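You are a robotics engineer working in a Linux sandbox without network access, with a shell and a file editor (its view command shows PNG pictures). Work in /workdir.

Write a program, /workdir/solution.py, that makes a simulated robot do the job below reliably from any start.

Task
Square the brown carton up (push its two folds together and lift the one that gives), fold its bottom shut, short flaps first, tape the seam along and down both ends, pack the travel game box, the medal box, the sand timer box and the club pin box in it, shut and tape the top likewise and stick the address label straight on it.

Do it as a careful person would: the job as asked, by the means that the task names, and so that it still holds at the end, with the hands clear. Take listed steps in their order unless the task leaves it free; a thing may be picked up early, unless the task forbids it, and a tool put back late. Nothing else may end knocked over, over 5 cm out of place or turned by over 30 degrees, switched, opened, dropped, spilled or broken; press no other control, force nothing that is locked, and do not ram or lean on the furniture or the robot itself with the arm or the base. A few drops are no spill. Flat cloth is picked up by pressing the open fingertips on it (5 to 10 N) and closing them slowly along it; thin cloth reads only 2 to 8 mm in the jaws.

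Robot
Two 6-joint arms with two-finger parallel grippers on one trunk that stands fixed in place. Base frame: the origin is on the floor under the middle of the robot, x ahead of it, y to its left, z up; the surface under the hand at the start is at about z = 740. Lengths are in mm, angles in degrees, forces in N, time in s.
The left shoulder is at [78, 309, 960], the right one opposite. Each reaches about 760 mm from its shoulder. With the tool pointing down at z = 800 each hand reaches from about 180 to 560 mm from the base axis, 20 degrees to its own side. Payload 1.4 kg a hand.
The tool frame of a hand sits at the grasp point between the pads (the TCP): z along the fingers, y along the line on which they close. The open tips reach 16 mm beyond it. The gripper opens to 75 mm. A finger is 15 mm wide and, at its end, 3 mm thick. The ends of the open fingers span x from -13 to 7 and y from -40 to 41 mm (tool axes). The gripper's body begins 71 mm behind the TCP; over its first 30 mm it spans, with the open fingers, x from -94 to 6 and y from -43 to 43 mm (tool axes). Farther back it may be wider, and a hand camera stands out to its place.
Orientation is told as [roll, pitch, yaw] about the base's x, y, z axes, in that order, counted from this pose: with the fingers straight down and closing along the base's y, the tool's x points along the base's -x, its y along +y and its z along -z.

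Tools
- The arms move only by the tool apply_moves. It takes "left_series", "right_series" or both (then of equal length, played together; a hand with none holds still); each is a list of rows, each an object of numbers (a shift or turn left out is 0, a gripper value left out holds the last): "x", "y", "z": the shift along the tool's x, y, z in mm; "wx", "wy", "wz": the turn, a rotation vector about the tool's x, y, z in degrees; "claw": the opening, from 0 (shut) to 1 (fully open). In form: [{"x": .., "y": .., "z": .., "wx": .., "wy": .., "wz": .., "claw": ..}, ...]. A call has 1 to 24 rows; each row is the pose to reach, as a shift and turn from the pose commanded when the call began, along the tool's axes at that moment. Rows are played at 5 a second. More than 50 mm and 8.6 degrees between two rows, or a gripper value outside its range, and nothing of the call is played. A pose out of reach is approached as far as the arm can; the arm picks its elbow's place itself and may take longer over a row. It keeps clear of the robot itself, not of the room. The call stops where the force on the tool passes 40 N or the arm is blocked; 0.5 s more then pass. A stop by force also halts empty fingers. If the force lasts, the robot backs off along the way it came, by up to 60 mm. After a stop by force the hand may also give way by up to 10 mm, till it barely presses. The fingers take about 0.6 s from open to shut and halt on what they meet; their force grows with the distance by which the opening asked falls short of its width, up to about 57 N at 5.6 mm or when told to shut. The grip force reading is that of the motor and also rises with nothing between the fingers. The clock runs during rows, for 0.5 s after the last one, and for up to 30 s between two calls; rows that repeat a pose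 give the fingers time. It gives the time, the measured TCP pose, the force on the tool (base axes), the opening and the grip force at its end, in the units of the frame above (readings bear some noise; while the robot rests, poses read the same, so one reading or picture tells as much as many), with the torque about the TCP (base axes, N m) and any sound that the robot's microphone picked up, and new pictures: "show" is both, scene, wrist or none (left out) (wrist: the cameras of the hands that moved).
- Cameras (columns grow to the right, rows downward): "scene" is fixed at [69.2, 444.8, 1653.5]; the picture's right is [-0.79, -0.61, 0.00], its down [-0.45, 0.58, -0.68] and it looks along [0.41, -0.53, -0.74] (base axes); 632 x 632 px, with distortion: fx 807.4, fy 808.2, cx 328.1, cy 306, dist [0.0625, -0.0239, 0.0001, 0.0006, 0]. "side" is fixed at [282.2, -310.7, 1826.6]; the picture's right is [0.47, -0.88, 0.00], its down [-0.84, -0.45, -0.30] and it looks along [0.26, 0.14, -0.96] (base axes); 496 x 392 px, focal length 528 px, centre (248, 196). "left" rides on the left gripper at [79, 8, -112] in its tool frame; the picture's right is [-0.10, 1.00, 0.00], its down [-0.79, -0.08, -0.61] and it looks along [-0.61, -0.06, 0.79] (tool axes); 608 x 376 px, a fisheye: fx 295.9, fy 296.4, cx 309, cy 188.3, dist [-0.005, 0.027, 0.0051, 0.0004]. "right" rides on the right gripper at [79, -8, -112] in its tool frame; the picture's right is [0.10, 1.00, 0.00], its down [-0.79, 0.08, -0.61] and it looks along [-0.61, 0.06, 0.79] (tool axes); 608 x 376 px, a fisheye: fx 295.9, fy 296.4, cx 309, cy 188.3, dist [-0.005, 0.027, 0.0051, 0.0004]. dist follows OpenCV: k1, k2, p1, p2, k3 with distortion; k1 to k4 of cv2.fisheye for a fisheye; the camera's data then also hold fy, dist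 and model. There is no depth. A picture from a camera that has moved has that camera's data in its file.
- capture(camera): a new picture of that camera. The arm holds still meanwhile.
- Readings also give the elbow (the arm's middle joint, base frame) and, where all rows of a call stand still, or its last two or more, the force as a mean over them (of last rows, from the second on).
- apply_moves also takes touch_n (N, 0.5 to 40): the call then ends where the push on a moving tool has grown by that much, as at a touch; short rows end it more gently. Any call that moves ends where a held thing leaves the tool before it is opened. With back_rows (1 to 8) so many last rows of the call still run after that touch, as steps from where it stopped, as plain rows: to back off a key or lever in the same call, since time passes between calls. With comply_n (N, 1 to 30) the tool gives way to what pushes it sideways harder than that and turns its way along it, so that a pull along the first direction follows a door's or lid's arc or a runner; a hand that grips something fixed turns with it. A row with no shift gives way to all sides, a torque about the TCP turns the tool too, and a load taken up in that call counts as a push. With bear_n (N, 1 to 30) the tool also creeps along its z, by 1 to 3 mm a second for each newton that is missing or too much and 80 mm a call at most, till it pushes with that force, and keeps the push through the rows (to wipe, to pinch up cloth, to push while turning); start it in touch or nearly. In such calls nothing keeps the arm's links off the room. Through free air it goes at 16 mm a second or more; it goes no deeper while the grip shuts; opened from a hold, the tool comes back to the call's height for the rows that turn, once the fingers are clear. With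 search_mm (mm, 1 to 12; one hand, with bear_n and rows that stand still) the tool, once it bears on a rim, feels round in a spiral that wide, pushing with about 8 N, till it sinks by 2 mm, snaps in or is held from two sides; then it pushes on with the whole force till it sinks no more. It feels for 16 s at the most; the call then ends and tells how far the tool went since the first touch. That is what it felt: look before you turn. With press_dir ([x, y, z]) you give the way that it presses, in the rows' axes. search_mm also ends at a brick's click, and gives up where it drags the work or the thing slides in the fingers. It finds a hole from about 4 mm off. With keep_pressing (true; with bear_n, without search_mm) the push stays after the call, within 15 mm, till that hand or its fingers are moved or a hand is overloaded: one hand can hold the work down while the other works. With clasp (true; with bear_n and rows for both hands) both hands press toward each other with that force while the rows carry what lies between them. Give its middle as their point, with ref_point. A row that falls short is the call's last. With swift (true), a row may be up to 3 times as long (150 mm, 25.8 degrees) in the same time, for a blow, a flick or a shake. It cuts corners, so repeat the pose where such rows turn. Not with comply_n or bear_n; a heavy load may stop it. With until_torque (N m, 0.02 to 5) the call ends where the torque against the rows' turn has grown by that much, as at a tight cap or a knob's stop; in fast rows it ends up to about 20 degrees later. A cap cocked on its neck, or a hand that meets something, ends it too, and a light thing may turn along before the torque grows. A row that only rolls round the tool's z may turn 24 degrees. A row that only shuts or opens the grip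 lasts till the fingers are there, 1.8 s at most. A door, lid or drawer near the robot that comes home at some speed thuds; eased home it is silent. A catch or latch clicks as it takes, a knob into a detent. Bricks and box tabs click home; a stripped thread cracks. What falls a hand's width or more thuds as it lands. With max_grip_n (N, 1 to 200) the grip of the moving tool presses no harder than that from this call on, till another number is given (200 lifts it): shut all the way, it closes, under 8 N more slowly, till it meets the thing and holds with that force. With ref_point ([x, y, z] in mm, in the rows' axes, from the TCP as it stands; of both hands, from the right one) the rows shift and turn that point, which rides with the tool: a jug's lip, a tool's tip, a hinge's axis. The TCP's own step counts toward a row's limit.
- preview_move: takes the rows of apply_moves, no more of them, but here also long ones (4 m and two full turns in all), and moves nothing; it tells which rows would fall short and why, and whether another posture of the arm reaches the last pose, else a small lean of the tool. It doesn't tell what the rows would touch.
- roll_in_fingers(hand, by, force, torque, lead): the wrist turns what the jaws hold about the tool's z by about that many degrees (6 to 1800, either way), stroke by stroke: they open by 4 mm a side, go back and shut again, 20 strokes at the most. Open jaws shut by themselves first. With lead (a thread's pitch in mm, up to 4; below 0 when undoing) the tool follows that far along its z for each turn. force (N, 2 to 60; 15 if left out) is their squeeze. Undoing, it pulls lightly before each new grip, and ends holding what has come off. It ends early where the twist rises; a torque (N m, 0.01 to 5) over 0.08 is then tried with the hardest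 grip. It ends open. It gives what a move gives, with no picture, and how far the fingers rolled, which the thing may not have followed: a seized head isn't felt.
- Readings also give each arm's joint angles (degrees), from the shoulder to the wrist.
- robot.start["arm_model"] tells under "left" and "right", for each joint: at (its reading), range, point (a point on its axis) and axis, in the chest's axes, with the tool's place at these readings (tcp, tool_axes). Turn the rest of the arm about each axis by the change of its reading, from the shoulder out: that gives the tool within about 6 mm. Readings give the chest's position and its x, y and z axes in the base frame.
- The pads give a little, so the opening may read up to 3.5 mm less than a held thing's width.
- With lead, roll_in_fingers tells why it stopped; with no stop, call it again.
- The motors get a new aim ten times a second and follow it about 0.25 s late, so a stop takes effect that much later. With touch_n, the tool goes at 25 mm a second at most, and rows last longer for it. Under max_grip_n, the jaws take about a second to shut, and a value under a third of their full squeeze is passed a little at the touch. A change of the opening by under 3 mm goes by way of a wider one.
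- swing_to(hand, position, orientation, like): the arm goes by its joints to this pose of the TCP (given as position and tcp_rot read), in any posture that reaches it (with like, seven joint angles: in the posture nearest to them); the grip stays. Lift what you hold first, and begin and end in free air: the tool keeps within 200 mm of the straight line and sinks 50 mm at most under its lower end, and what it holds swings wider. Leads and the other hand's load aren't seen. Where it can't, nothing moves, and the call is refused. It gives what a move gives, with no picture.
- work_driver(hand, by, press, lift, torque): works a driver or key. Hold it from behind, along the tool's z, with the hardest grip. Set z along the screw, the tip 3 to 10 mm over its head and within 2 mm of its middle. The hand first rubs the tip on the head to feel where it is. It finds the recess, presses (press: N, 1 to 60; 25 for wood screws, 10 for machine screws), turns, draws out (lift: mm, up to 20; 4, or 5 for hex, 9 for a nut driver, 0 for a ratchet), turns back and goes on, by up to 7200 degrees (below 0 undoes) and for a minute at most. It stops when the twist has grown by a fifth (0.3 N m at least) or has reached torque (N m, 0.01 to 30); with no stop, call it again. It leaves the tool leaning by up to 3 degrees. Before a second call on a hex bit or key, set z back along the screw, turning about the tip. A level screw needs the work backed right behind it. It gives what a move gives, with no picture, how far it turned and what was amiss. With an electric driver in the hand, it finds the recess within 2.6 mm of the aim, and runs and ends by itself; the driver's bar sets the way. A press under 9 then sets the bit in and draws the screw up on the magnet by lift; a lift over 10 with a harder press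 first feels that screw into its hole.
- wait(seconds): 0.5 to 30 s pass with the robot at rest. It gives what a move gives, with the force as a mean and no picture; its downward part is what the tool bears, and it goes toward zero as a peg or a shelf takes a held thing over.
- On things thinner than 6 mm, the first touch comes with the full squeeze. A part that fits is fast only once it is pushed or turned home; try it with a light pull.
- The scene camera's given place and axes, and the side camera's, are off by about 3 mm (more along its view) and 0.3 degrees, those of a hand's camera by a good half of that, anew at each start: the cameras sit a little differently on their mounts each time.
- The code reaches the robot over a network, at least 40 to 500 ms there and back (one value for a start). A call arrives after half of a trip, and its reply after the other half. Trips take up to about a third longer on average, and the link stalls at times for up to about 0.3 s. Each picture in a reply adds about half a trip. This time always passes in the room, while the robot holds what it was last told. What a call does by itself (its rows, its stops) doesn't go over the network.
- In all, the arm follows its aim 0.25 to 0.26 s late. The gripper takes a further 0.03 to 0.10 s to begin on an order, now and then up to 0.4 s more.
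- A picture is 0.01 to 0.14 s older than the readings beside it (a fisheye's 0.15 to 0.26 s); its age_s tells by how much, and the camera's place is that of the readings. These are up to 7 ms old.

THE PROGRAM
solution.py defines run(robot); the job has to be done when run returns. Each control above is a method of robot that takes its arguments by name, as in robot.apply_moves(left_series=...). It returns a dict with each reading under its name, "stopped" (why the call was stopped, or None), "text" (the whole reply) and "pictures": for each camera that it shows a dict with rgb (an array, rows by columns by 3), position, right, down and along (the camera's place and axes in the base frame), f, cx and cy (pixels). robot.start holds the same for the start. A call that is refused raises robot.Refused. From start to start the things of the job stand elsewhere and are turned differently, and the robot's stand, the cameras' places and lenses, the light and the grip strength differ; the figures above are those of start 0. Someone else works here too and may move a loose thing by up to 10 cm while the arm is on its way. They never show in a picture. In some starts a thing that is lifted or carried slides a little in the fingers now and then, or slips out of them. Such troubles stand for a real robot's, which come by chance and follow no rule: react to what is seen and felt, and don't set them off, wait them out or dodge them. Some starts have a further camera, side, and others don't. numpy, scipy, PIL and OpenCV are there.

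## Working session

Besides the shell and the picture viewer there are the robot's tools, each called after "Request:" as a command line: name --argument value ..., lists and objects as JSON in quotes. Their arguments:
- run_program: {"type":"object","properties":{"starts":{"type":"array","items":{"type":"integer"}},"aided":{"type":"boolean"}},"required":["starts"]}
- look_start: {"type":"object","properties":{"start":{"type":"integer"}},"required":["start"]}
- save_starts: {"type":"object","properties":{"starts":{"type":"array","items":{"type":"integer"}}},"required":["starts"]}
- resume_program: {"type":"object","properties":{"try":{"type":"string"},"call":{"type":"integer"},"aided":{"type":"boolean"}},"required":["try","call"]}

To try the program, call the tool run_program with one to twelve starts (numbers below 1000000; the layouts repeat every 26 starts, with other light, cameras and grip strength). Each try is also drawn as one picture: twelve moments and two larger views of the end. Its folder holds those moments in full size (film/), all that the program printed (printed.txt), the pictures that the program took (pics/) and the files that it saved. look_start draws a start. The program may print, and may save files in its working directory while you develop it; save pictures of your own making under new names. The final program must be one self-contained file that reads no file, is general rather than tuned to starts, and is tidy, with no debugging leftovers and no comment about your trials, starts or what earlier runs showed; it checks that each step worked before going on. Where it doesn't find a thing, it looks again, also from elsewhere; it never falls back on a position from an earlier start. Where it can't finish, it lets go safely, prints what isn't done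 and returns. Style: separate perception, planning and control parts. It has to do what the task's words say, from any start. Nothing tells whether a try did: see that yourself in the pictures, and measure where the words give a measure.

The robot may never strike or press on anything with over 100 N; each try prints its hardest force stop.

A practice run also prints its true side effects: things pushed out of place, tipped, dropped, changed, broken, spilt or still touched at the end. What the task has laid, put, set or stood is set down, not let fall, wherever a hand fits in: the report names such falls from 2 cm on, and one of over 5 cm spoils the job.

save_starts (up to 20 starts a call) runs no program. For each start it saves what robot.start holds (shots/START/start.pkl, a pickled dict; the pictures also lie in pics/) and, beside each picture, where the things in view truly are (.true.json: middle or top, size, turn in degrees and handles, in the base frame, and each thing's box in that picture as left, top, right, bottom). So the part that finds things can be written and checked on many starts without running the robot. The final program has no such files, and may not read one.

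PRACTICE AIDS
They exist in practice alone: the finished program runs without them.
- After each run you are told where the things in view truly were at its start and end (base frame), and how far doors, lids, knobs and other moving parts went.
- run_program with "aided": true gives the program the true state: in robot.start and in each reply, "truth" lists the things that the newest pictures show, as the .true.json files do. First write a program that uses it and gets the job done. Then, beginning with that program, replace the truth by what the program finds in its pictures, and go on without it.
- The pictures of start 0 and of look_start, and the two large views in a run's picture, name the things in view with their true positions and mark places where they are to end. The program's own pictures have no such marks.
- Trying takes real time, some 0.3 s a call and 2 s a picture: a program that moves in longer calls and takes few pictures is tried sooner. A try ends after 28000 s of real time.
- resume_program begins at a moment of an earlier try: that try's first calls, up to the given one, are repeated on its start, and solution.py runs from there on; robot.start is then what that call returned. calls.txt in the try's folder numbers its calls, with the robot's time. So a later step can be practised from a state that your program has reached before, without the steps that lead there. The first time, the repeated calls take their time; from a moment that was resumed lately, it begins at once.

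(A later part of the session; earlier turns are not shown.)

```bash
cd /workdir && for e in 5 11 12 13 15 22; do echo "#### e$e"; cat exp/e$e.py; done
```

```text
#### e5
def run(robot):
    g = Rig(robot)
    cx, ya, yb = 385, -75, -295
    Z_ = lambda s,t: vec(0.1,-s*sin(t),-cos(t))
    L = lambda y,z,f=(0,0,0): tip([cx,y,z], Z_(1,33), x=[-1,0,0], point=vec(0,0,16), force=f)
    R = lambda y,z,t,f=(0,0,0): tip([cx,y,z], Z_(-1,t), x=[-1,0,0], point=vec(0,5,9), force=f)
    K=["right wall","left wall"]
    g.go(left=[L(-62,900),L(-62,770)], right=[R(-380,860,5),R(-456,800,5),R(-456,770,5)], claw={"left":0,"right":0})
    g.go(left=L(-64,741), right=R(-456,751,5), hold=2,step=10); g.tell()
    g.go(left=L(-72,741,(0,-2,-3)), right=R(-445,751,5,(0,3,0)), step=4); g.tell("in")
    def at(th,f,down=0):
        C=vec(0,yb-150*cos(th),743.5+150*sin(th)); d=unit(vec(0,ya,743.5)-C); a=math.degrees(math.asin(-d[2]))
        P=C-d*3.5*(th>10)+Z*2.5*(th<=10)
        return L(-72,741,-d*f*[1,1,0]-Z*3), R(P[1],P[2],min(5,12-a),d*f-Z*down)
    for ths,fs in (([2],[12]),([5],[12]),([5],[18]),([8],[22]),([12,20],[20,16]),([30,40,50],[12,9,7]),([60,70,80,90],[6,5,5,5])):
        w=[at(t,f,1.0*(t>25)) for t,f in zip(ths,fs)]
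        g.go(left=[a for a,b in w],right=[b for a,b in w],step=8); g.tell(f"{ths[-1]} {fs[-1]}"); g.look("side",K)
    g.go(left=L(-20,800))
    w=[at(t,4,3) for t in (100,110)]
    g.go(right=[b for a,b in w],step=8); g.tell(); g.look("side",K)
    g.go(right=R(-300,920,-10),step=8); g.look("side",K)
    g.wait(10); g.look("side",K)
#### e11
def run(robot):
    g = Rig(robot, state=(14,17))
    cx, ya, yb = 385, -175, -395
    Z_ = lambda s,t: vec(0.1,-s*sin(t),-cos(t))
    K=["right wall","left wall"]
    R = lambda y,z,t,f=(0,0,0): tip([cx,y,z], Z_(-1,t), x=[-1,0,0], point=vec(0,5,9), force=f)
    a,b=g.aim["left"],g.aim["right"]
    g.go(left=tip([cx,-70,757], vec(0.2,-0.6,-0.75), x=[-1,0,0],force=(0,-2,0)),right=Aim(b.T,(0,2.5,-3),b.point),step=6); g.tell(); g.look("side",K)
    g.go(left=tip([cx,-168,757], vec(0.3,-0.65,-0.7), x=[-1,0,0],force=(0,-4,0)),right=Aim(shifted(b.T,[0,-100,0]),(0,2.5,-3),b.point),step=10); g.tell(); g.look("side",K)
    def at(th,f):
        return R(yb-150*cos(th)-1,743.5+150*sin(th)+3,-25,f)
    g.go(right=at(100,(0,1,-5)),step=8); g.tell(); g.look("side",K)
    g.go(left=[shifted(g.aim["left"].T,[0,70,50]),tip_pose([330,200,950],-Z,x=-X)])
    for top in (140,150):
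        g.go(right=[at(t,(0,0.5,-3)) for t in range(105,top+1,5)],step=10,hold=1); g.tell("top",["right"]); g.look("side",K)
        g.go(right=[at(t,(0,0,-2)) for t in range(top,104,-5)],step=10); g.tell("back",["right"]); g.look("side",K)
        g.go(right=[at(t,(0,0,-1)) for t in range(100,84,-5)],step=6); g.look("side",K)
        g.go(right=shifted(g.aim["right"].T,[0,-10,20]),step=5); g.look("side",K)
        g.go(right=[at(80,(0,0,-1)),at(90,(0,1,-4)),at(100,(0,1,-4))] if top==140 else shifted(g.aim["right"].T,[0,-40,40]),step=6); g.look("side",K)
#### e12
def run(robot):
    g = Rig(robot, state=(21,44))
    KEY=["wall","flap"]
    def L(K,f=0,off=0): return two_tip(K,45,-28,f=f,off=off)
    def R(K,f=0,off=0):
        n=-K[:3,0]
        return tip(apply(K,[113.5+off,0,0]),n*0.62+vec(0.55,0,-0.55),x=[-1,0,0],point=vec(0,0,17),force=n*f)
    K0=Kpose(386,-246,-89,0,818.5)
    up=lambda a,d:Aim(shifted(a.T,d*Z),a.force,a.point)
    g.joints(left=up(L(K0,0,60),100).T,right=up(R(K0,0,60),110).T,claw={"left":0.8,"right":0})
    g.go(left=L(K0,0,25),right=R(K0,0,25),hold=1); g.tell("pre")
    g.go(left=L(K0,0,2),right=R(K0,0,2),step=8); 
    g.go(left=L(K0,5),right=R(K0,5),step=5,hold=2); g.tell("clasp"); g.look("side",KEY)
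    Ks=[Kpose(386,-246,-89,0,850),Kpose(386,-150,-90,0,900)]
    g.go(left=[L(K,5) for K in Ks],right=[R(K,5) for K in Ks],step=15,hold=1); g.tell("lift"); g.look("side",KEY)
    Ks=[Kpose(386,-150,-90,p,900) for p in range(6,91,6)]
    g.go(left=[L(K,5) for K in Ks],right=[R(K,5) for K in Ks],step=15,hold=1); g.tell("turn"); g.look("side",KEY); g.look("scene",KEY)
    K=Kpose(386,-150,-90,90,863)
    g.go(left=L(K,5),right=R(K,5),step=8,hold=1); g.tell("down"); g.look("side",KEY)
    g.go(left=[L(K,0),L(K,0,30)],right=[R(K,0),R(K,0,30)],step=8); g.look("side",KEY); g.look("scene",KEY)
    print([t for t in g.seen["truth"] if "carton" in t["name"]])
#### e13
def run(robot):
    g = Rig(robot, state=(22,59))
    KEY=["bottom flap"]
    K=Kpose(387.5,-149,-90,90,866)
    def F(h,a,r=55,off=0,f=0,tilt=30):
        p,n=flap_pt(K,h,-1,a,r,off=off)
        return tip(p,vec(0.05,-SIDE[h]*sin(tilt),-cos(tilt)),x=[0,SIDE[h],0],point=vec(-7+11*np.clip((a-30)/60,0,1),0,17),force=n*f)
    g.go(**{h:shifted(g.aim[h].T,[0,SIDE[h]*60,60]) for h in HANDS})
    g.joints(**{h:F(h,0,off=70).T for h in HANDS},claw={"left":0,"right":0})
    g.go(**{h:F(h,0,off=10,tilt=50) for h in HANDS},hold=1); g.tell("pre"); g.look("side",KEY)
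    a0=0
    for top in (45,90,120,150):
        T=lambda a:max(30,50-a/2)
        g.go(**{h:[F(h,a,tilt=T(a)) for a in range(a0,top+1,5)] for h in HANDS},step=10,hold=1); g.tell(f"top {top}"); g.look("side",KEY)
        a0=max(0,top-70)
        g.go(**{h:[F(h,a,tilt=T(a)) for a in range(top,a0-1,-10)]+[F(h,a0,off=10,tilt=T(a0))] for h in HANDS},step=10,hold=1); g.tell(f"back"); g.look("side",KEY)
    g.wait(10); g.look("side",KEY); g.look("scene",KEY)
#### e15
def run(robot):
    g = Rig(robot, state=(23,82))
    KEY=["bottom flap"]
    K=Kpose(388,-151,-90,90,866)
    O={"left":([0.06,-0.3,-0.94],[-0.97,0.21,-0.14]),"right":([0.1,0.0,-0.98],[-1,0,0])}
    def F(h,a,r=58,off=0,f=3):
        p,n=flap_pt(K,h,-1,a,r,off=off)
        return tip(p-33*X,O[h][0],x=O[h][1],point=vec(-1,0,17),force=n*f)
    g.go(**{h:shifted(g.aim[h].T,[0,SIDE[h]*40,30]) for h in HANDS})
    g.joints(**{h:shifted(F(h,60,off=20).T,SIDE[h]*20*Y) for h in HANDS})
    g.go(**{h:F(h,70,f=0) for h in HANDS})
    for top,t in (({"left":120,"right":120},30),({"left":140,"right":160},0.5),({"left":140,"right":160},30)):
        g.go(**{h:[F(h,a) for a in range(70,top[h]+1,5)] for h in HANDS},step=10,hold=1); g.tell(f"top {top}"); g.look("side",KEY)
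        g.wait(t); g.look("side",KEY)
        g.go(**{h:[F(h,a,f=0) for a in range(top[h],59,-10)] for h in HANDS},step=10,hold=1); g.look("side",KEY)
    g.wait(30); g.look("side",KEY)
#### e22
def run(robot):
    g = Rig(robot, state=(32,113))
    KEY=["bottom flap"]
    K=Kpose(420,-170,-50,90,866)
    W={"right":"front","left":"back"}
    d=-K[:3,0]; n=flap_pt(K,"front",-1,0,0)[1]
    O={h:g.aim[h].T[:3,:3] for h in HANDS}
    def moved(A,h): return Aim(A.T,A.force,A.point*[1,0,1] if h=="right" else A.point)
    def both(P,a,s=1,off=0):
        B="left" if P=="right" else "right"
        A=push_flap(K,W[P],-1,a,O[P],r=61,torque=430*s,off=off,drag=0.0)
        n=flap_pt(K,W[P],-1,0,0)[1]
        return {P:moved(A,P),B:moved(back_wall(K,W[B],-1,O[B],max(0,0.9*A.force@n),off=off,h=-12 if B=="left" else 25),B)}
    def seq(ws,**k): g.go(**{h:[w[h] for w in ws] for h in HANDS},**k)
    bias={h:np.zeros(3) for h in HANDS}
    def servo(w,gain=0.7):
        seq([{h:Aim(shifted(A.T,bias[h]),A.force,A.point) for h,A in w.items()}],step=8)
        e={h:apply(A.T,A.point)-apply(g.read(h),A.point) for h,A in w.items()}
        for h in w: bias[h]+=gain*e[h]
        print(g.n,*[f"{h[0]} e{e[h]} F{g.force(h)}" for h in HANDS])
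        return e
    for P in ("left","right"):
        for h in HANDS: bias[h][:]=0
        servo(both(P,0,0,18)); servo(both(P,0,0,4))
        servo(both(P,3,0.5)); 
        a=8
        for i in range(20):
            e=servo(both(P,a,min(1,0.5+a/30)))[P]
            lag=e@flap_pt(K,W[P],-1,a,0)[1]
            if i%3==0: g.look("side",KEY)
            if a>=90: break
            if lag<6: a=min(90,a+(7 if a<20 else 11))
        g.wait(10); g.look("side",KEY)
        seq([both(P,a,0) for a in range(90,19,-10)]+[both(P,0,0,18)],step=15,hold=1); g.look("side",KEY)
    g.go(right=shifted(g.aim["right"].T,[0,-100,20]),left=shifted(g.aim["left"].T,[30,30,60]))
    BX=Kboxes(K,{("left",-1):90,("right",-1):90,("back",-1):50,("front",-1):50})+STUFF19+GUN19
    Hd=lambda z,f=0: tip(apply(K,[-75,0,0])*[1,1,0]+Z*z,-d*sin(45)-Z*cos(45),y=n,force=(0,0,-f),point=vec(0,0,17))
    if joint_margin("left",Hd(985).T)<3: n=-n
    travel(g,"left",Hd(990).T,BX,1); g.look("side",KEY)
    g.go(left=[Hd(965,1),Hd(950,4),Hd(922,8)],step=8,hold=1); g.tell("hold",["left"]); g.look("side",KEY)
    g.go(left=Hd(922,13),step=8,hold=1); g.tell("hold",["left"]); g.look("side",KEY); g.look("left")
    G=pose([414,-586,769],turn(Z,10))
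    H=grasp(30,-55,gz=-3)
    travel(g,"right",shifted(G@H,80*Z),BX,0.7); g.tell("at gun")
    g.go(right=G@H,step=15,hold=2)
    g.grip("right",0); g.tell("shut",["right"])
    g.load["right"]=(4.2,apply(inv(H),[20,0,0]))
    g.go(right=shifted(G@H,200*Z),step=25)
    g.look("side",KEY+["gun"]); g.look("scene",["gun"]); g.look("right")
```

```bash
cd /workdir && for e in 19 23 24 25 27 29 30; do echo "#### e$e"; cat exp/e$e.py; done; echo; cat fit0.py fit1.py
```

```text
#### e19
def run(robot):
    g = Rig(robot, state=(26,105))
    KEY=["bottom flap"]
    K0=Kpose(387,-153,-90,90,866)
    Ks=[Kpose(387+33*s,-153-17*s,-90+40*s,90,880) for s in np.linspace(0,1,6)]
    K=Kpose(420,-170,-50,90,866)
    res=search("right",[(apply(k,[114,0,0]),[(k,vec(113.5,126,78.5))]) for k in (K0,K)],top=1); say("pivot",res); RR=res[0][3]
    def L(K,f=0,off=0): return two_tip(K,90,-28,f=f,off=off)
    def R(K,f=0,off=0): return tip(apply(K,[113.5+off,0,0]),RR[:,2],x=RR[:,0],point=vec(-1,0,17),force=-K[:3,0]*f)
    g.go(**{h:shifted(g.aim[h].T,[0,SIDE[h]*100,20]) for h in HANDS})
    g.joints(left=L(K0,0,50).T,right=R(K0,0,50).T,claw={"left":1})
    g.go(left=[L(K0,0,2),L(K0,5)],right=[R(K0,0,2),R(K0,5)],step=8,hold=1)
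    g.go(left=[L(k,5) for k in Ks+[K]],right=[R(k,5) for k in Ks+[K]],step=10,hold=1); g.tell("down")
    g.go(left=[L(K,0),L(K,0,40)],right=[R(K,0),R(K,0,40)],step=8); g.look("side",KEY)
    W={"right":"front","left":"back"}
    d=-K[:3,0]; n=flap_pt(K,"front",-1,0,0)[1]
    O={"right":axes(n*sin(55)-Z*cos(55),y=d),"left":None}
    res=search("left",[(flap_pt(K,"back",-1,a,r,off=o)[0]+d*15,Kboxes(K,{("left",-1):90,("right",-1):90,("back",-1):a})) for a,r,o in ((0,-12,3),(0,58,3),(0,58,20),(45,58,0),(90,58,0))],top=4); say("far",res); O["left"]=res[0][3]
    AL={"right":0,"left":15}
    def moved(A,h): return Aim(shifted(A.T,d*AL[h]),A.force,A.point*[1,0,1] if h=="right" else A.point)
    def both(P,a,s=1,off=0):
        B="left" if P=="right" else "right"
        A=push_flap(K,W[P],-1,a,O[P],r=58,torque=400*s,off=off,drag=0.15)
        n=flap_pt(K,W[P],-1,0,0)[1]
        return {P:moved(A,P),B:moved(back_wall(K,W[B],-1,O[B],max(0,0.8*A.force@n),off=off),B)}
    def seq(ws,**k): g.go(**{h:[w[h] for w in ws] for h in HANDS},**k)
    w=both("right",0,0,25)
    BX=Kboxes(K,{("left",-1):90,("right",-1):90})+STUFF19+GUN19
    travel(g,"right",w["right"].T,BX,1); travel(g,"left",w["left"].T,BX,0)
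    for P in ("right","left"):
        seq([both(P,0,0,18)],hold=1); g.tell("pre")
        seq([both(P,0,0),both(P,3,0.6)],step=8,hold=1); g.tell("on"); g.look("side",KEY)
        a0=10
        for top in (20,45,70,90):
            seq([both(P,a) for a in range(a0,top+1,5)],step=10,hold=1); g.tell(f"top {top}"); g.look("side",KEY)
            a0=top
        seq([both(P,a,0) for a in range(top,19,-10)]+[both(P,0,0,18)],step=15,hold=1); g.look("side",KEY)
#### e23
C0=(420,-172); PSI=129.5; TOP=920.5
H=grasp(30,-55,gz=-3); P=apply(inv(H),ROLLER); D=level(PSI)
def roll_at(s,z,lean,f=(0,0)):
    return Aim(gun(C0,PSI,s,z,lean)@H,D*f[0]+Z*f[1],P)
def tapes(g): print([t for t in g.seen.get("truth",[]) if "tape" in t["name"] and "gun" not in t["name"]])
def run(robot):
    g = Rig(robot, state=(33,171))
    KEY=["bottom flap","gun"]
    g.load["right"]=(4.2,apply(inv(H),[20,0,0]))
    K=Kpose(420,-172,-50,90,866)
    for s,z in ((-170,868),(-126,868),(-126,920),(-100,933),(0,933),(113,933),(126,868)):
        print(s,z,[int(joint_margin("right",roll_at(s,z,l).T)) for l in range(-30,91,15)])
    BX=Kboxes(K,{(w,-1):90 for w in WALLS})+STUFF19
    travel(g,"right",roll_at(-165,868,0).T,BX,held=placed(inv(H),GUN_BALLS)); g.tell("pre",["right"])
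    g.look("scene",KEY)
    g.go(right=[roll_at(-130,868,0),roll_at(-126,868,0,(5,0))],step=8,hold=2); g.tell("press"); g.look("scene",KEY); tapes(g)
    g.go(right=[roll_at(-126,895,0,(5,1))],step=6,hold=1); g.tell("up"); g.look("scene",KEY); tapes(g)
    g.go(right=[roll_at(-126,TOP,0,(5,1))]+[roll_at(-113.5-12.5*cos(a),TOP+12.5*sin(a),0,(5*cos(a)+sin(a),-6*sin(a))) for a in (30,60,90)],step=6,hold=1); g.tell("corner"); g.look("scene",KEY); tapes(g)
    g.go(right=[roll_at(-70,TOP+12.5,10,(1,-8))],step=6,hold=1); g.tell("top"); g.look("scene",KEY); tapes(g)
    g.go(right=[roll_at(-20,TOP+12.5,10,(1,-8))],step=6,hold=1); g.tell("top"); g.look("scene",KEY); tapes(g); g.look("side"); g.look("left"); g.look("right")
#### e24
C0=(420,-172); PSI=129.5; TOP=920.5
H=grasp(30,-55,gz=-3); P=apply(inv(H),ROLLER); D=level(PSI); N=np.cross(Z,D)
def roll_at(s,z,lean,f=(0,0)):
    return Aim(gun(C0,PSI,s,z,lean)@H,D*f[0]+Z*f[1],P)
def tapes(g): print([t for t in g.seen.get("truth",[]) if "tape" in t["name"] and "gun" not in t["name"]])
def run(robot):
    g = Rig(robot, state=(34,177))
    KEY=["bottom flap"]
    g.load["right"]=(4.2,apply(inv(H),[20,0,0]))
    K=Kpose(420,-172,-50,90,866)
    g.go(right=[roll_at(-126,TOP-8,0,(4,1)),roll_at(-126,TOP+5,0,(0,1)),roll_at(-124,TOP+24,0,(0,1))],step=6,hold=1); g.tell("corner"); g.look("scene",KEY)
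    g.go(right=[roll_at(-100,TOP+24,0,(1,0)),roll_at(-95,TOP+12.5,0,(1,0)),roll_at(-95,TOP+12.5,0,(1,-6))],step=6,hold=1); g.tell("top"); g.look("scene",KEY); tapes(g)
    g.go(right=[roll_at(-50,TOP+12.5,0,(1,-6))],step=6,hold=1); g.tell("top"); g.look("scene",KEY); tapes(g)
    g.go(right=[roll_at(20,TOP+12.5,-5,(1,-6))],step=6,hold=1); g.tell("top"); g.look("scene",KEY); tapes(g); g.look("side"); g.look("left"); g.look("right")
    A=g.aim["left"]
    g.go(left=[Aim(A.T),Aim(shifted(A.T,Z*30+D*30))],step=8); g.look("scene",KEY); g.wait(10); g.look("scene",KEY)
#### e25
C0=(420,-172); PSI=129.5; TOP=920.5
H=grasp(30,-55,gz=-3); P=apply(inv(H),ROLLER); D=level(PSI); N=np.cross(D,Z)
def roll_at(s,z,lean,f=(0,0)):
    return Aim(gun(C0,PSI,s,z,lean)@H,D*f[0]+Z*f[1],P)
def tapes(g): print([t for t in g.seen.get("truth",[]) if "tape" in t["name"] and "gun" not in t["name"]])
def run(robot):
    g = Rig(robot, state=(35,192))
    KEY=["bottom flap"]
    g.load["right"]=(4.2,apply(inv(H),[20,0,0]))
    K=Kpose(420,-172,-50,90,866)
    BX=Kboxes(K,{(w,-1):90 for w in WALLS})+STUFF19
    L=lambda z,f=0,n=52: tip(vec(*C0,z)+D*0+N*n,[-0.16,-0.93,-0.34],x=[-0.76,0.34,-0.56],point=vec(4,0,17),force=-Z*f)
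    travel(g,"left",shifted(L(945).T,[10,70,0]),BX+[(pose([430,-185,1050]),vec(50,50,130))],0)
    g.go(right=[roll_at(100,TOP+12.5,5,(1,-6))],step=6,hold=1); g.tell("top"); g.look("scene",KEY)
    g.go(left=[L(940),L(TOP),L(TOP,9)],step=8,hold=1); g.tell("hold")
    g.go(right=[roll_at(100,TOP+12.5,45,(0,-4)),roll_at(102,TOP+12.5,45,(0,0)),roll_at(110,TOP+16,45),roll_at(132,TOP+12,45),roll_at(132,TOP-15,45)],step=6,spin=4,hold=1); g.tell("corner"); g.look("scene",KEY)
    g.go(right=[roll_at(126,TOP-15,45),roll_at(126,TOP-15,45,(-3,0))],step=6,hold=1); g.tell("wall"); g.look("scene",KEY)
    g.go(right=[roll_at(126,TOP-70,45,(-3,-1))],step=6,hold=1); g.tell("down"); g.look("scene",KEY)
    for lean in (35,25,15):
        B=vec(131,-27,0); G=gun(C0,PSI,126,TOP-70,lean); over=max(0,113.5-(apply(G,B)-vec(*C0,0))@D)
        g.go(right=[roll_at(126+over,TOP-70,lean,(-3,0))],step=6,spin=3,hold=1); g.tell(f"lean {lean}"); g.look("scene",KEY)
    g.go(right=[roll_at(170,TOP-75,15,(0,0))],step=6,hold=1); g.tell("off"); g.look("scene",KEY); g.look("side"); g.look("right")
#### e27
C0=(420,-172); PSI=129.5; TOP=920.5
H=grasp(30,-55,gz=-3); P=apply(inv(H),ROLLER); D=level(PSI); N=np.cross(D,Z)
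def roll_at(s,z,lean,f=(0,0)):
    return Aim(gun(C0,PSI,s,z,lean)@H,D*f[0]+Z*f[1],P)
def tapes(g): print([t for t in g.seen.get("truth",[]) if "tape" in t["name"] and "gun" not in t["name"]])
def run(robot):
    g = Rig(robot, state=(38,211))
    g.load["right"]=(4.2,apply(inv(H),[20,0,0]))
    K=Kpose(420,-172,-50,90,866)
    A=g.aim["left"]; g.go(left=Aim(A.T,-15*Z,A.point),step=8)
    def at(s,z,lean,f=(0,0)):
        g.go(right=roll_at(s,TOP+z,lean,f),step=6,spin=4)
        G=g.read("right")@inv(H); p=apply(G,ROLLER)-vec(*C0,TOP); F=g.force("right")
        print(g.n,(s,z,lean),"->",vec(p@D,p@N,p[2]),f"lean {math.degrees(math.atan2(-G[:3,0]@D,-G[2,0])):.0f}",vec(F@D,F[2]))
    at(126,-15,50); at(126,-15,50,(-4,0)); at(126,-15,50,(-5.5,0))
    for z in (-30,-45,-60): at(126,z,50,(-5.5,-1))
    g.look("scene",["flap"])
    for lean in (45,40,35,30,25,20,15,10): at(126+max(0,37-lean)*0.35,-60,lean,(-5.5,0))
    g.look("scene",["flap"])
    at(140,-60,10); at(175,-60,15); at(175,60,15)
    g.go(left=[Aim(A.T),shifted(A.T,Z*25),shifted(A.T,vec(-20,120,40))],step=15)
    BX=Kboxes(K,{(w,-1):90 for w in WALLS})+STUFF19
    G=pose([414,-586,769],turn(Z,10))
    travel(g,"right",shifted(G@H,80*Z),BX,held=placed(inv(H),GUN_BALLS))
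    g.go(right=shifted(G@H,3*Z),step=10,hold=1); g.load["right"]=None; g.go(right=G@H); g.grip("right",0.7); g.go(right=shifted(G@H,90*Z),step=20)
    g.look("scene",["gun"])
    travel(g,"left",viewpoint("left",vec(*C0,930)+D*260,vec(*C0,890)+D*113)[1],BX); g.look("left")
    travel(g,"right",viewpoint("right",vec(*C0,990)-D*200-N*100,vec(*C0,900)-D*113)[1],BX+GUN19); g.look("right")
#### e29
def run(robot):
    g = Rig(robot)
    BX=STUFF19[:4]+[(pose([561,70,777]),vec(59,60,38))]+STUFF19[5:]+GUN19
    def L(p,az,pitch,s,f=0): return tip(p,level(az)*cos(pitch)-Z*sin(pitch),y=s*Z,force=-Z*f,point=vec(-2,0,16))
    for pitch in (0,10,20,30):
        print(pitch,[(int(joint_margin("left",L((x,y,815),0,pitch,s).T))) for x,y in ((494,70),(520,200),(640,70),(540,-40)) for s in (1,-1)],
          [int(boxes_distance(np.vstack([placed(L((494,70,815),0,pitch,s).T,hand_balls("left",20)),solve_arms("left",L((494,70,815),0,pitch,s).T)[1]])[None],BX[:4]+TRUNK)[0]) for s in (1,-1)])
    S=1;PI=20
    travel(g,"right",viewpoint("right",(470,-170,860),(490,70,815),floor=800)[1],BX,1)
    travel(g,"left",L((455,70,819),0,PI,S).T,BX,0.3); g.tell("pre",["left"]); g.look("right",["label"]); g.look("left")
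    g.go(left=L((494,70,815),0,PI,S),step=8,hold=2); g.tell("in",["left"]); g.look("right",["label"])
    g.grip("left",0); g.tell("shut",["left"]); g.look("right",["label"]); g.look("left")
    g.go(left=L((490,70,835),0,PI,S),step=5,hold=2); g.tell("up",["left"]); g.look("right",["label"])
    g.go(left=L((470,70,860),0,PI,S),step=5,hold=2); g.tell("up",["left"]); g.look("right",["label"])
    g.go(left=L((440,70,900),0,PI,S),step=8,hold=2); g.tell("up",["left"]); g.look("right",["label"]); g.look("left")
#### e30
def run(robot):
    g = Rig(robot,state=(41,16))
    BX=STUFF19+GUN19+[(pose([385,-260,746]),vec(125,185,7))]
    def L(p,az,pitch,s=1,f=0): return tip(p,level(az)*cos(pitch)-Z*sin(pitch),y=s*Z,force=-Z*f,point=vec(-2,0,16))
    az=-60; d=level(az); p=vec(440,-230,752); K=["label"]
    R=lambda s,z,f=0,n=0: tip(p+d*s+Z*z+level(az+90)*n,[0.3,0.5,-0.8],x=[-1,0,0],force=-Z*f,point=vec(0,0,17))
    travel(g,"right",R(60,50).T,BX,0)
    travel(g,"left",L(p+Z*70,az,35).T,BX); g.look("right",K)
    g.go(left=L(p+Z*40-d*5,az,35),step=6,hold=1); g.look("right",K)
    g.go(left=L(p+Z*8,az,35),step=6,hold=1); g.tell("down",["left"]); g.look("right",K)
    g.go(right=[R(60,5),R(60,0,5)],step=8,hold=2); g.tell("press"); g.look("right",K)
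    g.grip("left",0.12); g.look("right",K)
    g.go(left=L(p+Z*10-d*35,az,35),step=5,hold=1); g.tell("out"); g.look("right",K)
    g.go(left=L(p+Z*60-d*80,az,35),step=15,hold=1); g.look("right",K)
    g.go(right=[R(60,0),R(60,30)],step=8); g.look("right",K)
    g.go(right=[R(40,5),R(40,0,4),R(-8,0,4),R(-8,0),R(-8,40)],step=8); g.look("right",K); g.look("side",K); g.look("left")

import sys;sys.path.insert(0,'src')
exec(open('src/geom.py').read()+open('src/edge0.py').read())
import pickle,json,glob
np.set_printoptions(precision=2,suppress=True,linewidth=170)
def loadpic(f):
    d=json.load(open(f[:-4]+'.json'));d['rgb']=cv2.imread(f)[:,:,::-1].copy();return d
def world(T0):
    c=T0['c'];C=pose([*c['centre'][:2],743.5],turn(Z,c['yaw']))
    B=[(C@T,h) for T,h in carton_panels(2.0).values()]
    for n,t in T0.items():
        if 'box' in n or 'feeder' in n: B.append((pose(t['centre'],turn(Z,t['yaw'])),vec(*t['size'])/2))
    return B
def samples(B,eye,step=6):
    P=[];D=[];I=[]
    for i,(T,h) in enumerate(B):
        p,d=box_edges(T,h,eye,step);P.append(apply(T,p));D.append(d@T[:3,:3].T);I+=[i]*len(p)
    P=np.vstack(P);D=np.vstack(D);I=np.array(I)
    ok=~hidden(B,eye,P)
    # drop hinges between coplanar boards
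    for i,(T,h) in enumerate(B[:12]):
        q=apply(inv(T),P); ok&=~((I!=i)&np.all(np.abs(q)<h+[0.3,0.3,0.3],axis=1))
    return P[ok],D[ok],I[ok]
def handmask(v):
    g=cv2.morphologyEx((v.rgb.max(2)<70).astype(np.uint8),cv2.MORPH_OPEN,np.ones((3,3)))
    n,lab=cv2.connectedComponents(g); m=(lab==lab[370,304]).astype(np.uint8);return cv2.dilate(m,np.ones((9,9)))
def fit(v,B,radii=(24,16,10,6,4,3,3)):
    img=cv2.GaussianBlur(np.log(v.rgb.astype(np.float32)+20),(0,0),1.0);m=handmask(v)
    for rad in radii:
        P,D,I=samples(B,v.position)
        uv=v.project(P);t=v.project(P+D)-uv;t/=np.linalg.norm(t,axis=1,keepdims=True);n=t[:,::-1]*[1,-1]
        ok=v.inside(uv,4);ok[ok]=m[uv[ok,1].astype(int),uv[ok,0].astype(int)]==0
        P,uv,n,t=P[ok],uv[ok],n[ok],t[ok]
        s=np.arange(-rad-1,rad+1.1,0.5)
        prof=0
        for a in (-1.5,0,1.5):
            q=(uv[:,None]+n[:,None]*s[None,:,None]+a*t[:,None]).astype(np.float32)
            prof=prof+cv2.remap(img,q[...,0],q[...,1],cv2.INTER_LINEAR,borderMode=cv2.BORDER_REPLICATE)/3
        g=np.linalg.norm(prof[:,4:]-prof[:,:-4],axis=2);s=s[2:-2]
        g[cv2.remap(m,q[...,0],q[...,1],cv2.INTER_NEAREST)[:,2:-2]>0]=0
        peak=(g>=np.roll(g,1,1))&(g>np.roll(g,-1,1))&(g>0.06);peak[:,[0,-1]]=False
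        sc=peak*np.minimum(g,0.2)*np.exp(-0.5*(s/rad*1.5)**2)
        k=sc.argmax(1);good=sc.max(1)>0;k=np.clip(k,1,len(s)-2);r=np.arange(len(k))
        off=s[k]+0.25*(g[r,k-1]-g[r,k+1])/np.minimum(g[r,k-1]-2*g[r,k]+g[r,k+1],-1e-6)
        J=np.zeros((len(P),6));T0=v.T
        def mv(x): return pose(T0[:3,3]+x[:3],from_rotvec(x[3:])@T0[:3,:3])
        for i in range(6):
            v.T=mv(np.eye(6)[i]*.01);J[:,i]=((v.project(P)-uv)*n).sum(1)/.01
        x=np.zeros(6)
        for c in (rad,rad/2,rad/3,rad/4,rad/4):
            w=good/(1+((off-J@x)/c)**2)**2
            H=J.T@(J*w[:,None]);x=np.linalg.solve(H+np.diag([1e-2]*3+[.3]*3)*rad,J.T@(w*off))
        v.T=mv(x)
    return (np.abs(off-J@x)[good]<1).sum()/len(P),len(P),H
def overlay(v,B):
    im=v.rgb[:,:,::-1].copy();im=cv2.resize(im,None,fx=1.5,fy=1.5,interpolation=cv2.INTER_CUBIC)
    for u in (v.project(samples(B,v.position)[0])+.5)*1.5-.5: cv2.circle(im,(int(u[0]*8),int(u[1]*8)),6,(0,0,255),-1,cv2.LINE_AA,3)
    return im
if __name__=='__main__':
    D=pickle.load(open('runs/008_start19/ba.pkl','rb'));B=world(D['truth']);ims=[]
    for d in D['data']:
        v=View(d['pic']);T0=v.T;v.T=d['true'];s,n,H=fit(v,B);d['true']=v.T;d['H']=H
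        print(d['hand'][0],np.delete(d['q'],2).round(0),v.T[:3,3]-T0[:3,3],rotvec(v.T[:3,:3]@T0[:3,:3].T),round(s,2),n);ims.append(overlay(v,B))
    cv2.imwrite('view/a.jpg',np.vstack([np.hstack(ims[0:2]),np.hstack([ims[4],ims[6]])]))
    pickle.dump(D,open('runs/008_start19/fit.pkl','wb'))
from fit0 import *
def torques(hand,q):
    T,p,a=arm_frames(hand,q)
    com=[(1,1.2,(p[1]+p[2])/2),(2,1.0,(p[2]*.4+p[3]*.6)),(3,.45,p[4]),(4,.4,apply(T,[-44,0,-140])),(5,.55,apply(T,[-35,0,-85]))]
    t=np.zeros(6)
    for k,m,c in com:
        for j in range(k+1): t[j]+=np.cross(c-p[j],[0,0,-9.81*m])@a[j]/1000
    return t
def measure(v,img,m,B,rad):
    P,D,I=samples(B,v.position)
    uv=v.project(P);t=v.project(P+D)-uv;t/=np.linalg.norm(t,axis=1,keepdims=True);n=t[:,::-1]*[1,-1]
    ok=v.inside(uv,4);ok[ok]=m[uv[ok,1].astype(int),uv[ok,0].astype(int)]==0
    P,uv,n,t=P[ok],uv[ok],n[ok],t[ok]
    s=np.arange(-rad-1,rad+1.1,0.5);prof=0
    for a in (-1.5,0,1.5):
        q=(uv[:,None]+n[:,None]*s[None,:,None]+a*t[:,None]).astype(np.float32)
        prof=prof+cv2.remap(img,q[...,0],q[...,1],cv2.INTER_LINEAR,borderMode=cv2.BORDER_REPLICATE)/3
    g=np.linalg.norm(prof[:,4:]-prof[:,:-4],axis=2);s=s[2:-2]
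    g[cv2.remap(m,q[...,0],q[...,1],cv2.INTER_NEAREST)[:,2:-2]>0]=0
    peak=(g>=np.roll(g,1,1))&(g>np.roll(g,-1,1))&(g>0.06);peak[:,[0,-1]]=False
    sc=peak*np.minimum(g,0.2)*np.exp(-0.5*(s/rad*1.5)**2)
    k=sc.argmax(1);good=sc.max(1)>0;k=np.clip(k,1,len(s)-2);r=np.arange(len(k))
    off=s[k]+0.25*(g[r,k-1]-g[r,k+1])/np.minimum(g[r,k-1]-2*g[r,k]+g[r,k+1],-1e-6)
    return P[good],uv[good],n[good],off[good],len(P)
def joint_fit(data,B,hand,radii,x0=None,free=0.0,extra=True):
    V=[View(d['pic']) for d in data];Q=[solve_arm(hand,d['read'])[0] for d in data]
    Cs=[inv(arm_frames(hand,q)[0])@v.T for q,v in zip(Q,V)];tq=[torques(hand,q) for q in Q]
    I=[cv2.GaussianBlur(np.log(v.rgb.astype(np.float32)+20),(0,0),1.0) for v in V];M=[handmask(v) for v in V]
    N=24;x=np.zeros(N+6*len(V))
    if x0 is not None: x[:len(x0)]=x0
    sig=np.concatenate([[3]*6,[.01,.5,.5,2,2,2],[.01,.01,.01,.01,1,1],[1.5]*3+[.15]*3,[free+1e-4]*6*len(V)])
    if not extra: sig[6:18]=1e-4
    def cam(i,x): return arm_frames(hand,Q[i]+x[:6]+x[6:12]*tq[i]+x[12:18]*np.tanh(tq[i]/.05)+x[N+6*i:N+6*i+6])[0]@Cs[i]@pose(x[18:21],from_rotvec(x[21:24]))
    for rad in radii:
        Js=[];rs=[];tot=0
        for i,v in enumerate(V):
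            v.T=cam(i,x);P,uv,n,off,k=measure(v,I[i],M[i],B,rad);tot+=k
            J=np.zeros((len(P),len(x)))
            for j in [*range(N),*range(N+6*i,N+6*i+6)]:
                y=x.copy();y[j]+=.01;v.T=cam(i,y);J[:,j]=((v.project(P)-uv)*n).sum(1)/.01
            Js.append(J);rs.append(off)
        J=np.vstack(Js);r=np.concatenate(rs);d=np.zeros(len(x))
        for c in (rad,rad/2,rad/3,rad/4,rad/4):
            w=0.1/(1+((r-J@d)/c)**2)**2
            H=J.T@(J*w[:,None])+np.diag(sig**-2.);d=np.linalg.solve(H,J.T@(w*r)-x/sig**2)
        x+=d
    for i,v in enumerate(V):v.T=cam(i,x)
    print('inl',(np.abs(r-J@d)<1).sum()/tot,'off',x[:6],'comp',x[6:12],'lash',x[12:18],'cam',x[18:24]);print('  sd',np.sqrt(np.diag(np.linalg.inv(H)))[:24])
    return x,V
if __name__=='__main__':
    D=pickle.load(open('runs/008_start19/ba.pkl','rb'));B=world(D['truth'])
    data=[d for d in D['data'] if d['hand']=='left']
    x,V=joint_fit(data,B,'left',(30,30,24,20,16,12,10,6,4,3,3),extra=False)
    x,V=joint_fit(data,B,'left',(10,6,4,3,3),x)
    x,V=joint_fit(data,B,'left',(6,4,4,3,3,3),x,free=.2)
    print(x[24:].reshape(-1,6))
    ims=[overlay(v,B) for v in V]
    cv2.imwrite('view/a.jpg',np.vstack([np.hstack(ims[0:2]),np.hstack([ims[4],ims[6]])]))
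```

View /workdir/start0/pics/000_scene.png

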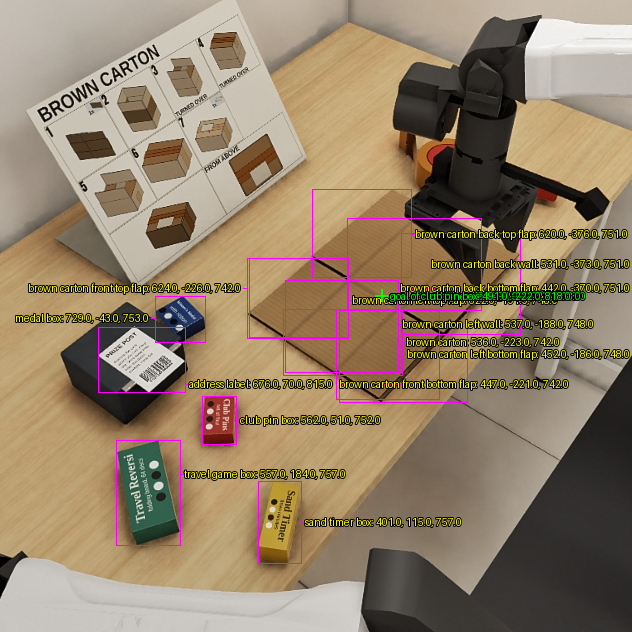

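```bash
cd /workdir && cat t9.py; python3 t9.py; ls view; cat shots/0/pics/000_scene.true.json | head -120
```

```text
from util import *
ims=[]
for s in range(26):
    S=pickle.load(open(f'shots/{s}/start.pkl','rb'))
    v=View(S['pictures']['side']);w=View(S['pictures']['scene'])
    sc=0.27
    ys=np.arange(380,-760,-1/sc);xs=np.arange(860,150,-1/sc)
    Yg,Xg=np.meshgrid(ys,xs);P=np.stack([Xg,Yg,Xg*0+745],-1)
    uv=v.project(P).astype(np.float32);im=cv2.remap(v.rgb[:,:,::-1].copy(),uv[...,0],uv[...,1],cv2.INTER_LINEAR)
    u2=w.project(P).astype(np.float32);i2=cv2.remap(w.rgb[:,:,::-1].copy(),u2[...,0],u2[...,1],cv2.INTER_LINEAR)
    m=~v.inside(uv);im[m]=i2[m]
    px=lambda p:(int((380-p[1])*sc),int((860-p[0])*sc))
    T={}
    for c in ('scene','side','left','right'):
        T.update({t['name']:t for t in json.load(open(f'shots/{s}/pics/000_{c}.true.json'))['things']})
    for n,t in T.items():
        if 'box' in n or 'feeder' in n or n=='brown carton':
            c=vec(*t['centre']);sz=vec(*t['size'])
            if n=='brown carton': c=c+75*level(t['yaw']);sz=vec(370,250,0)
            cs=apply(pose(c,turn(Z,t['yaw'])),np.array([[1,1,0],[1,-1,0],[-1,-1,0],[-1,1,0]])*sz/2)
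            cv2.polylines(im,[np.array([px(p) for p in cs])],True,(255,0,0),1)
    cv2.circle(im,px((60,300)),int(650*sc),(0,160,0));cv2.circle(im,px((60,-300)),int(500*sc),(0,0,200))
    cv2.putText(im,str(s),(3,15),0,.5,(0,0,255),2);ims.append(im)
show(ims,5)
a.jpg
a.png
b.jpg
m0.jpg
m1.jpg
m2.jpg
ortho.jpg
sheet.png
side.jpg
{"time_s": 0.0, "things": [{"name": "brown carton", "centre": [536.0, -223.0, 742.0], "size": [220.0, 101.0, 4.0], "yaw": -92.0, "tilt": 0, "foot_top_z": [740.0, 743.0], "box": [283, 309, 402, 375]}, {"name": "travel game box", "centre": [557.0, 184.0, 757.0], "size": [115.0, 52.0, 34.0], "yaw": -33.0, "tilt": 0, "foot_top_z": [740.0, 774.0], "box": [116, 440, 180, 545]}, {"name": "brown carton inside", "top": [491.0, -222.0, 818.0], "size": [208.0, 138.0], "yaw": -92.0}, {"name": "medal box", "centre": [729.0, -43.0, 753.0], "size": [56.0, 50.0, 26.0], "yaw": 168.0, "tilt": 0, "foot_top_z": [740.0, 766.0], "box": [155, 296, 205, 342]}, {"name": "sand timer box", "centre": [401.0, 115.0, 757.0], "size": [85.0, 34.0, 34.0], "yaw": 119.0, "tilt": 0, "foot_top_z": [740.0, 774.0], "box": [258, 481, 301, 563]}, {"name": "club pin box", "centre": [562.0, 51.0, 752.0], "size": [60.0, 40.0, 24.0], "yaw": 130.0, "tilt": 0, "foot_top_z": [740.0, 764.0], "box": [202, 396, 236, 444]}, {"name": "address label", "centre": [676.0, 70.0, 815.0], "size": [64.0, 96.0, 0.0], "yaw": -90.0, "tilt": 0, "foot_top_z": [814.0, 816.0], "box": [98, 327, 185, 392]}, {"name": "brown carton left bottom flap", "centre": [452.0, -186.0, 748.0], "handles": [[421.0, -209.0, 749.0]], "moves": "turns", "axis": [-0.03, -1.0, 0.03], "pivot": [490.0, -187.0, 748.0], "now": 0.0, "shut_open": [90.0, 0.0], "box": [336, 309, 439, 399]}, {"name": "brown carton front bottom flap", "centre":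 [447.0, -221.0, 742.0], "handles": [[418.0, -184.0, 742.0]], "moves": "turns", "axis": [0.03, 1.0, 0.0], "pivot": [485.0, -222.0, 742.0], "now": 0.0, "shut_open": [90.0, 0.0], "box": [339, 310, 467, 402]}, {"name": "brown carton back bottom flap", "centre": [442.0, -370.0, 751.0], "handles": [[411.0, -405.0, 751.0]], "moves": "turns", "axis": [-0.03, -1.0, 0.0], "pivot": [480.0, -372.0, 751.0], "now": 0.0, "shut_open": [90.0, 0.0], "box": [401, 233, 520, 334]}, {"name": "brown carton left wall", "centre": [537.0, -188.0, 748.0], "moves": "turns", "axis": [-1.0, 0.03, 0.0], "pivot": [534.0, -263.0, 749.0], "now": 2.0, "shut_open": [90.0, 0.0], "box": [285, 280, 398, 372]}, {"name": "brown carton back wall", "centre": [531.0, -373.0, 751.0], "moves": "turns", "axis": [-1.0, 0.03, 0.0], "pivot": [527.0, -483.0, 749.0], "now": 178.0, "shut_open": [90.0, 0.0], "box": [347, 218, 481, 310]}, {"name": "brown carton left top flap", "centre": [622.0, -191.0, 748.0], "handles": [[651.0, -192.0, 748.0]], "moves": "turns", "axis": [0.03, 1.0, -0.03], "pivot": [583.0, -190.0, 748.0], "now": 0.0, "shut_open": [90.0, 0.0], "box": [249, 258, 348, 337]}, {"name": "brown carton front top flap", "centre": [624.0, -226.0, 742.0], "handles": [[654.0, -227.0, 742.0]], "moves": "turns", "axis": [-0.03, -1.0, 0.0], "pivot": [586.0, -225.0, 742.0], "now": 0.0, "shut_open": [90.0, 0.0], "box": [247, 258, 348, 338]}, {"name": "brown carton back top flap", "centre": [620.0, -376.0, 751.0], "handles": [[649.0, -377.0, 751.0]], "moves": "turns", "axis": [0.03, 1.0, 0.0], "pivot": [581.0, -375.0, 751.0], "now": 0.0, "shut_open": [90.0, 0.0], "box": [312, 189, 411, 277]}]}
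```

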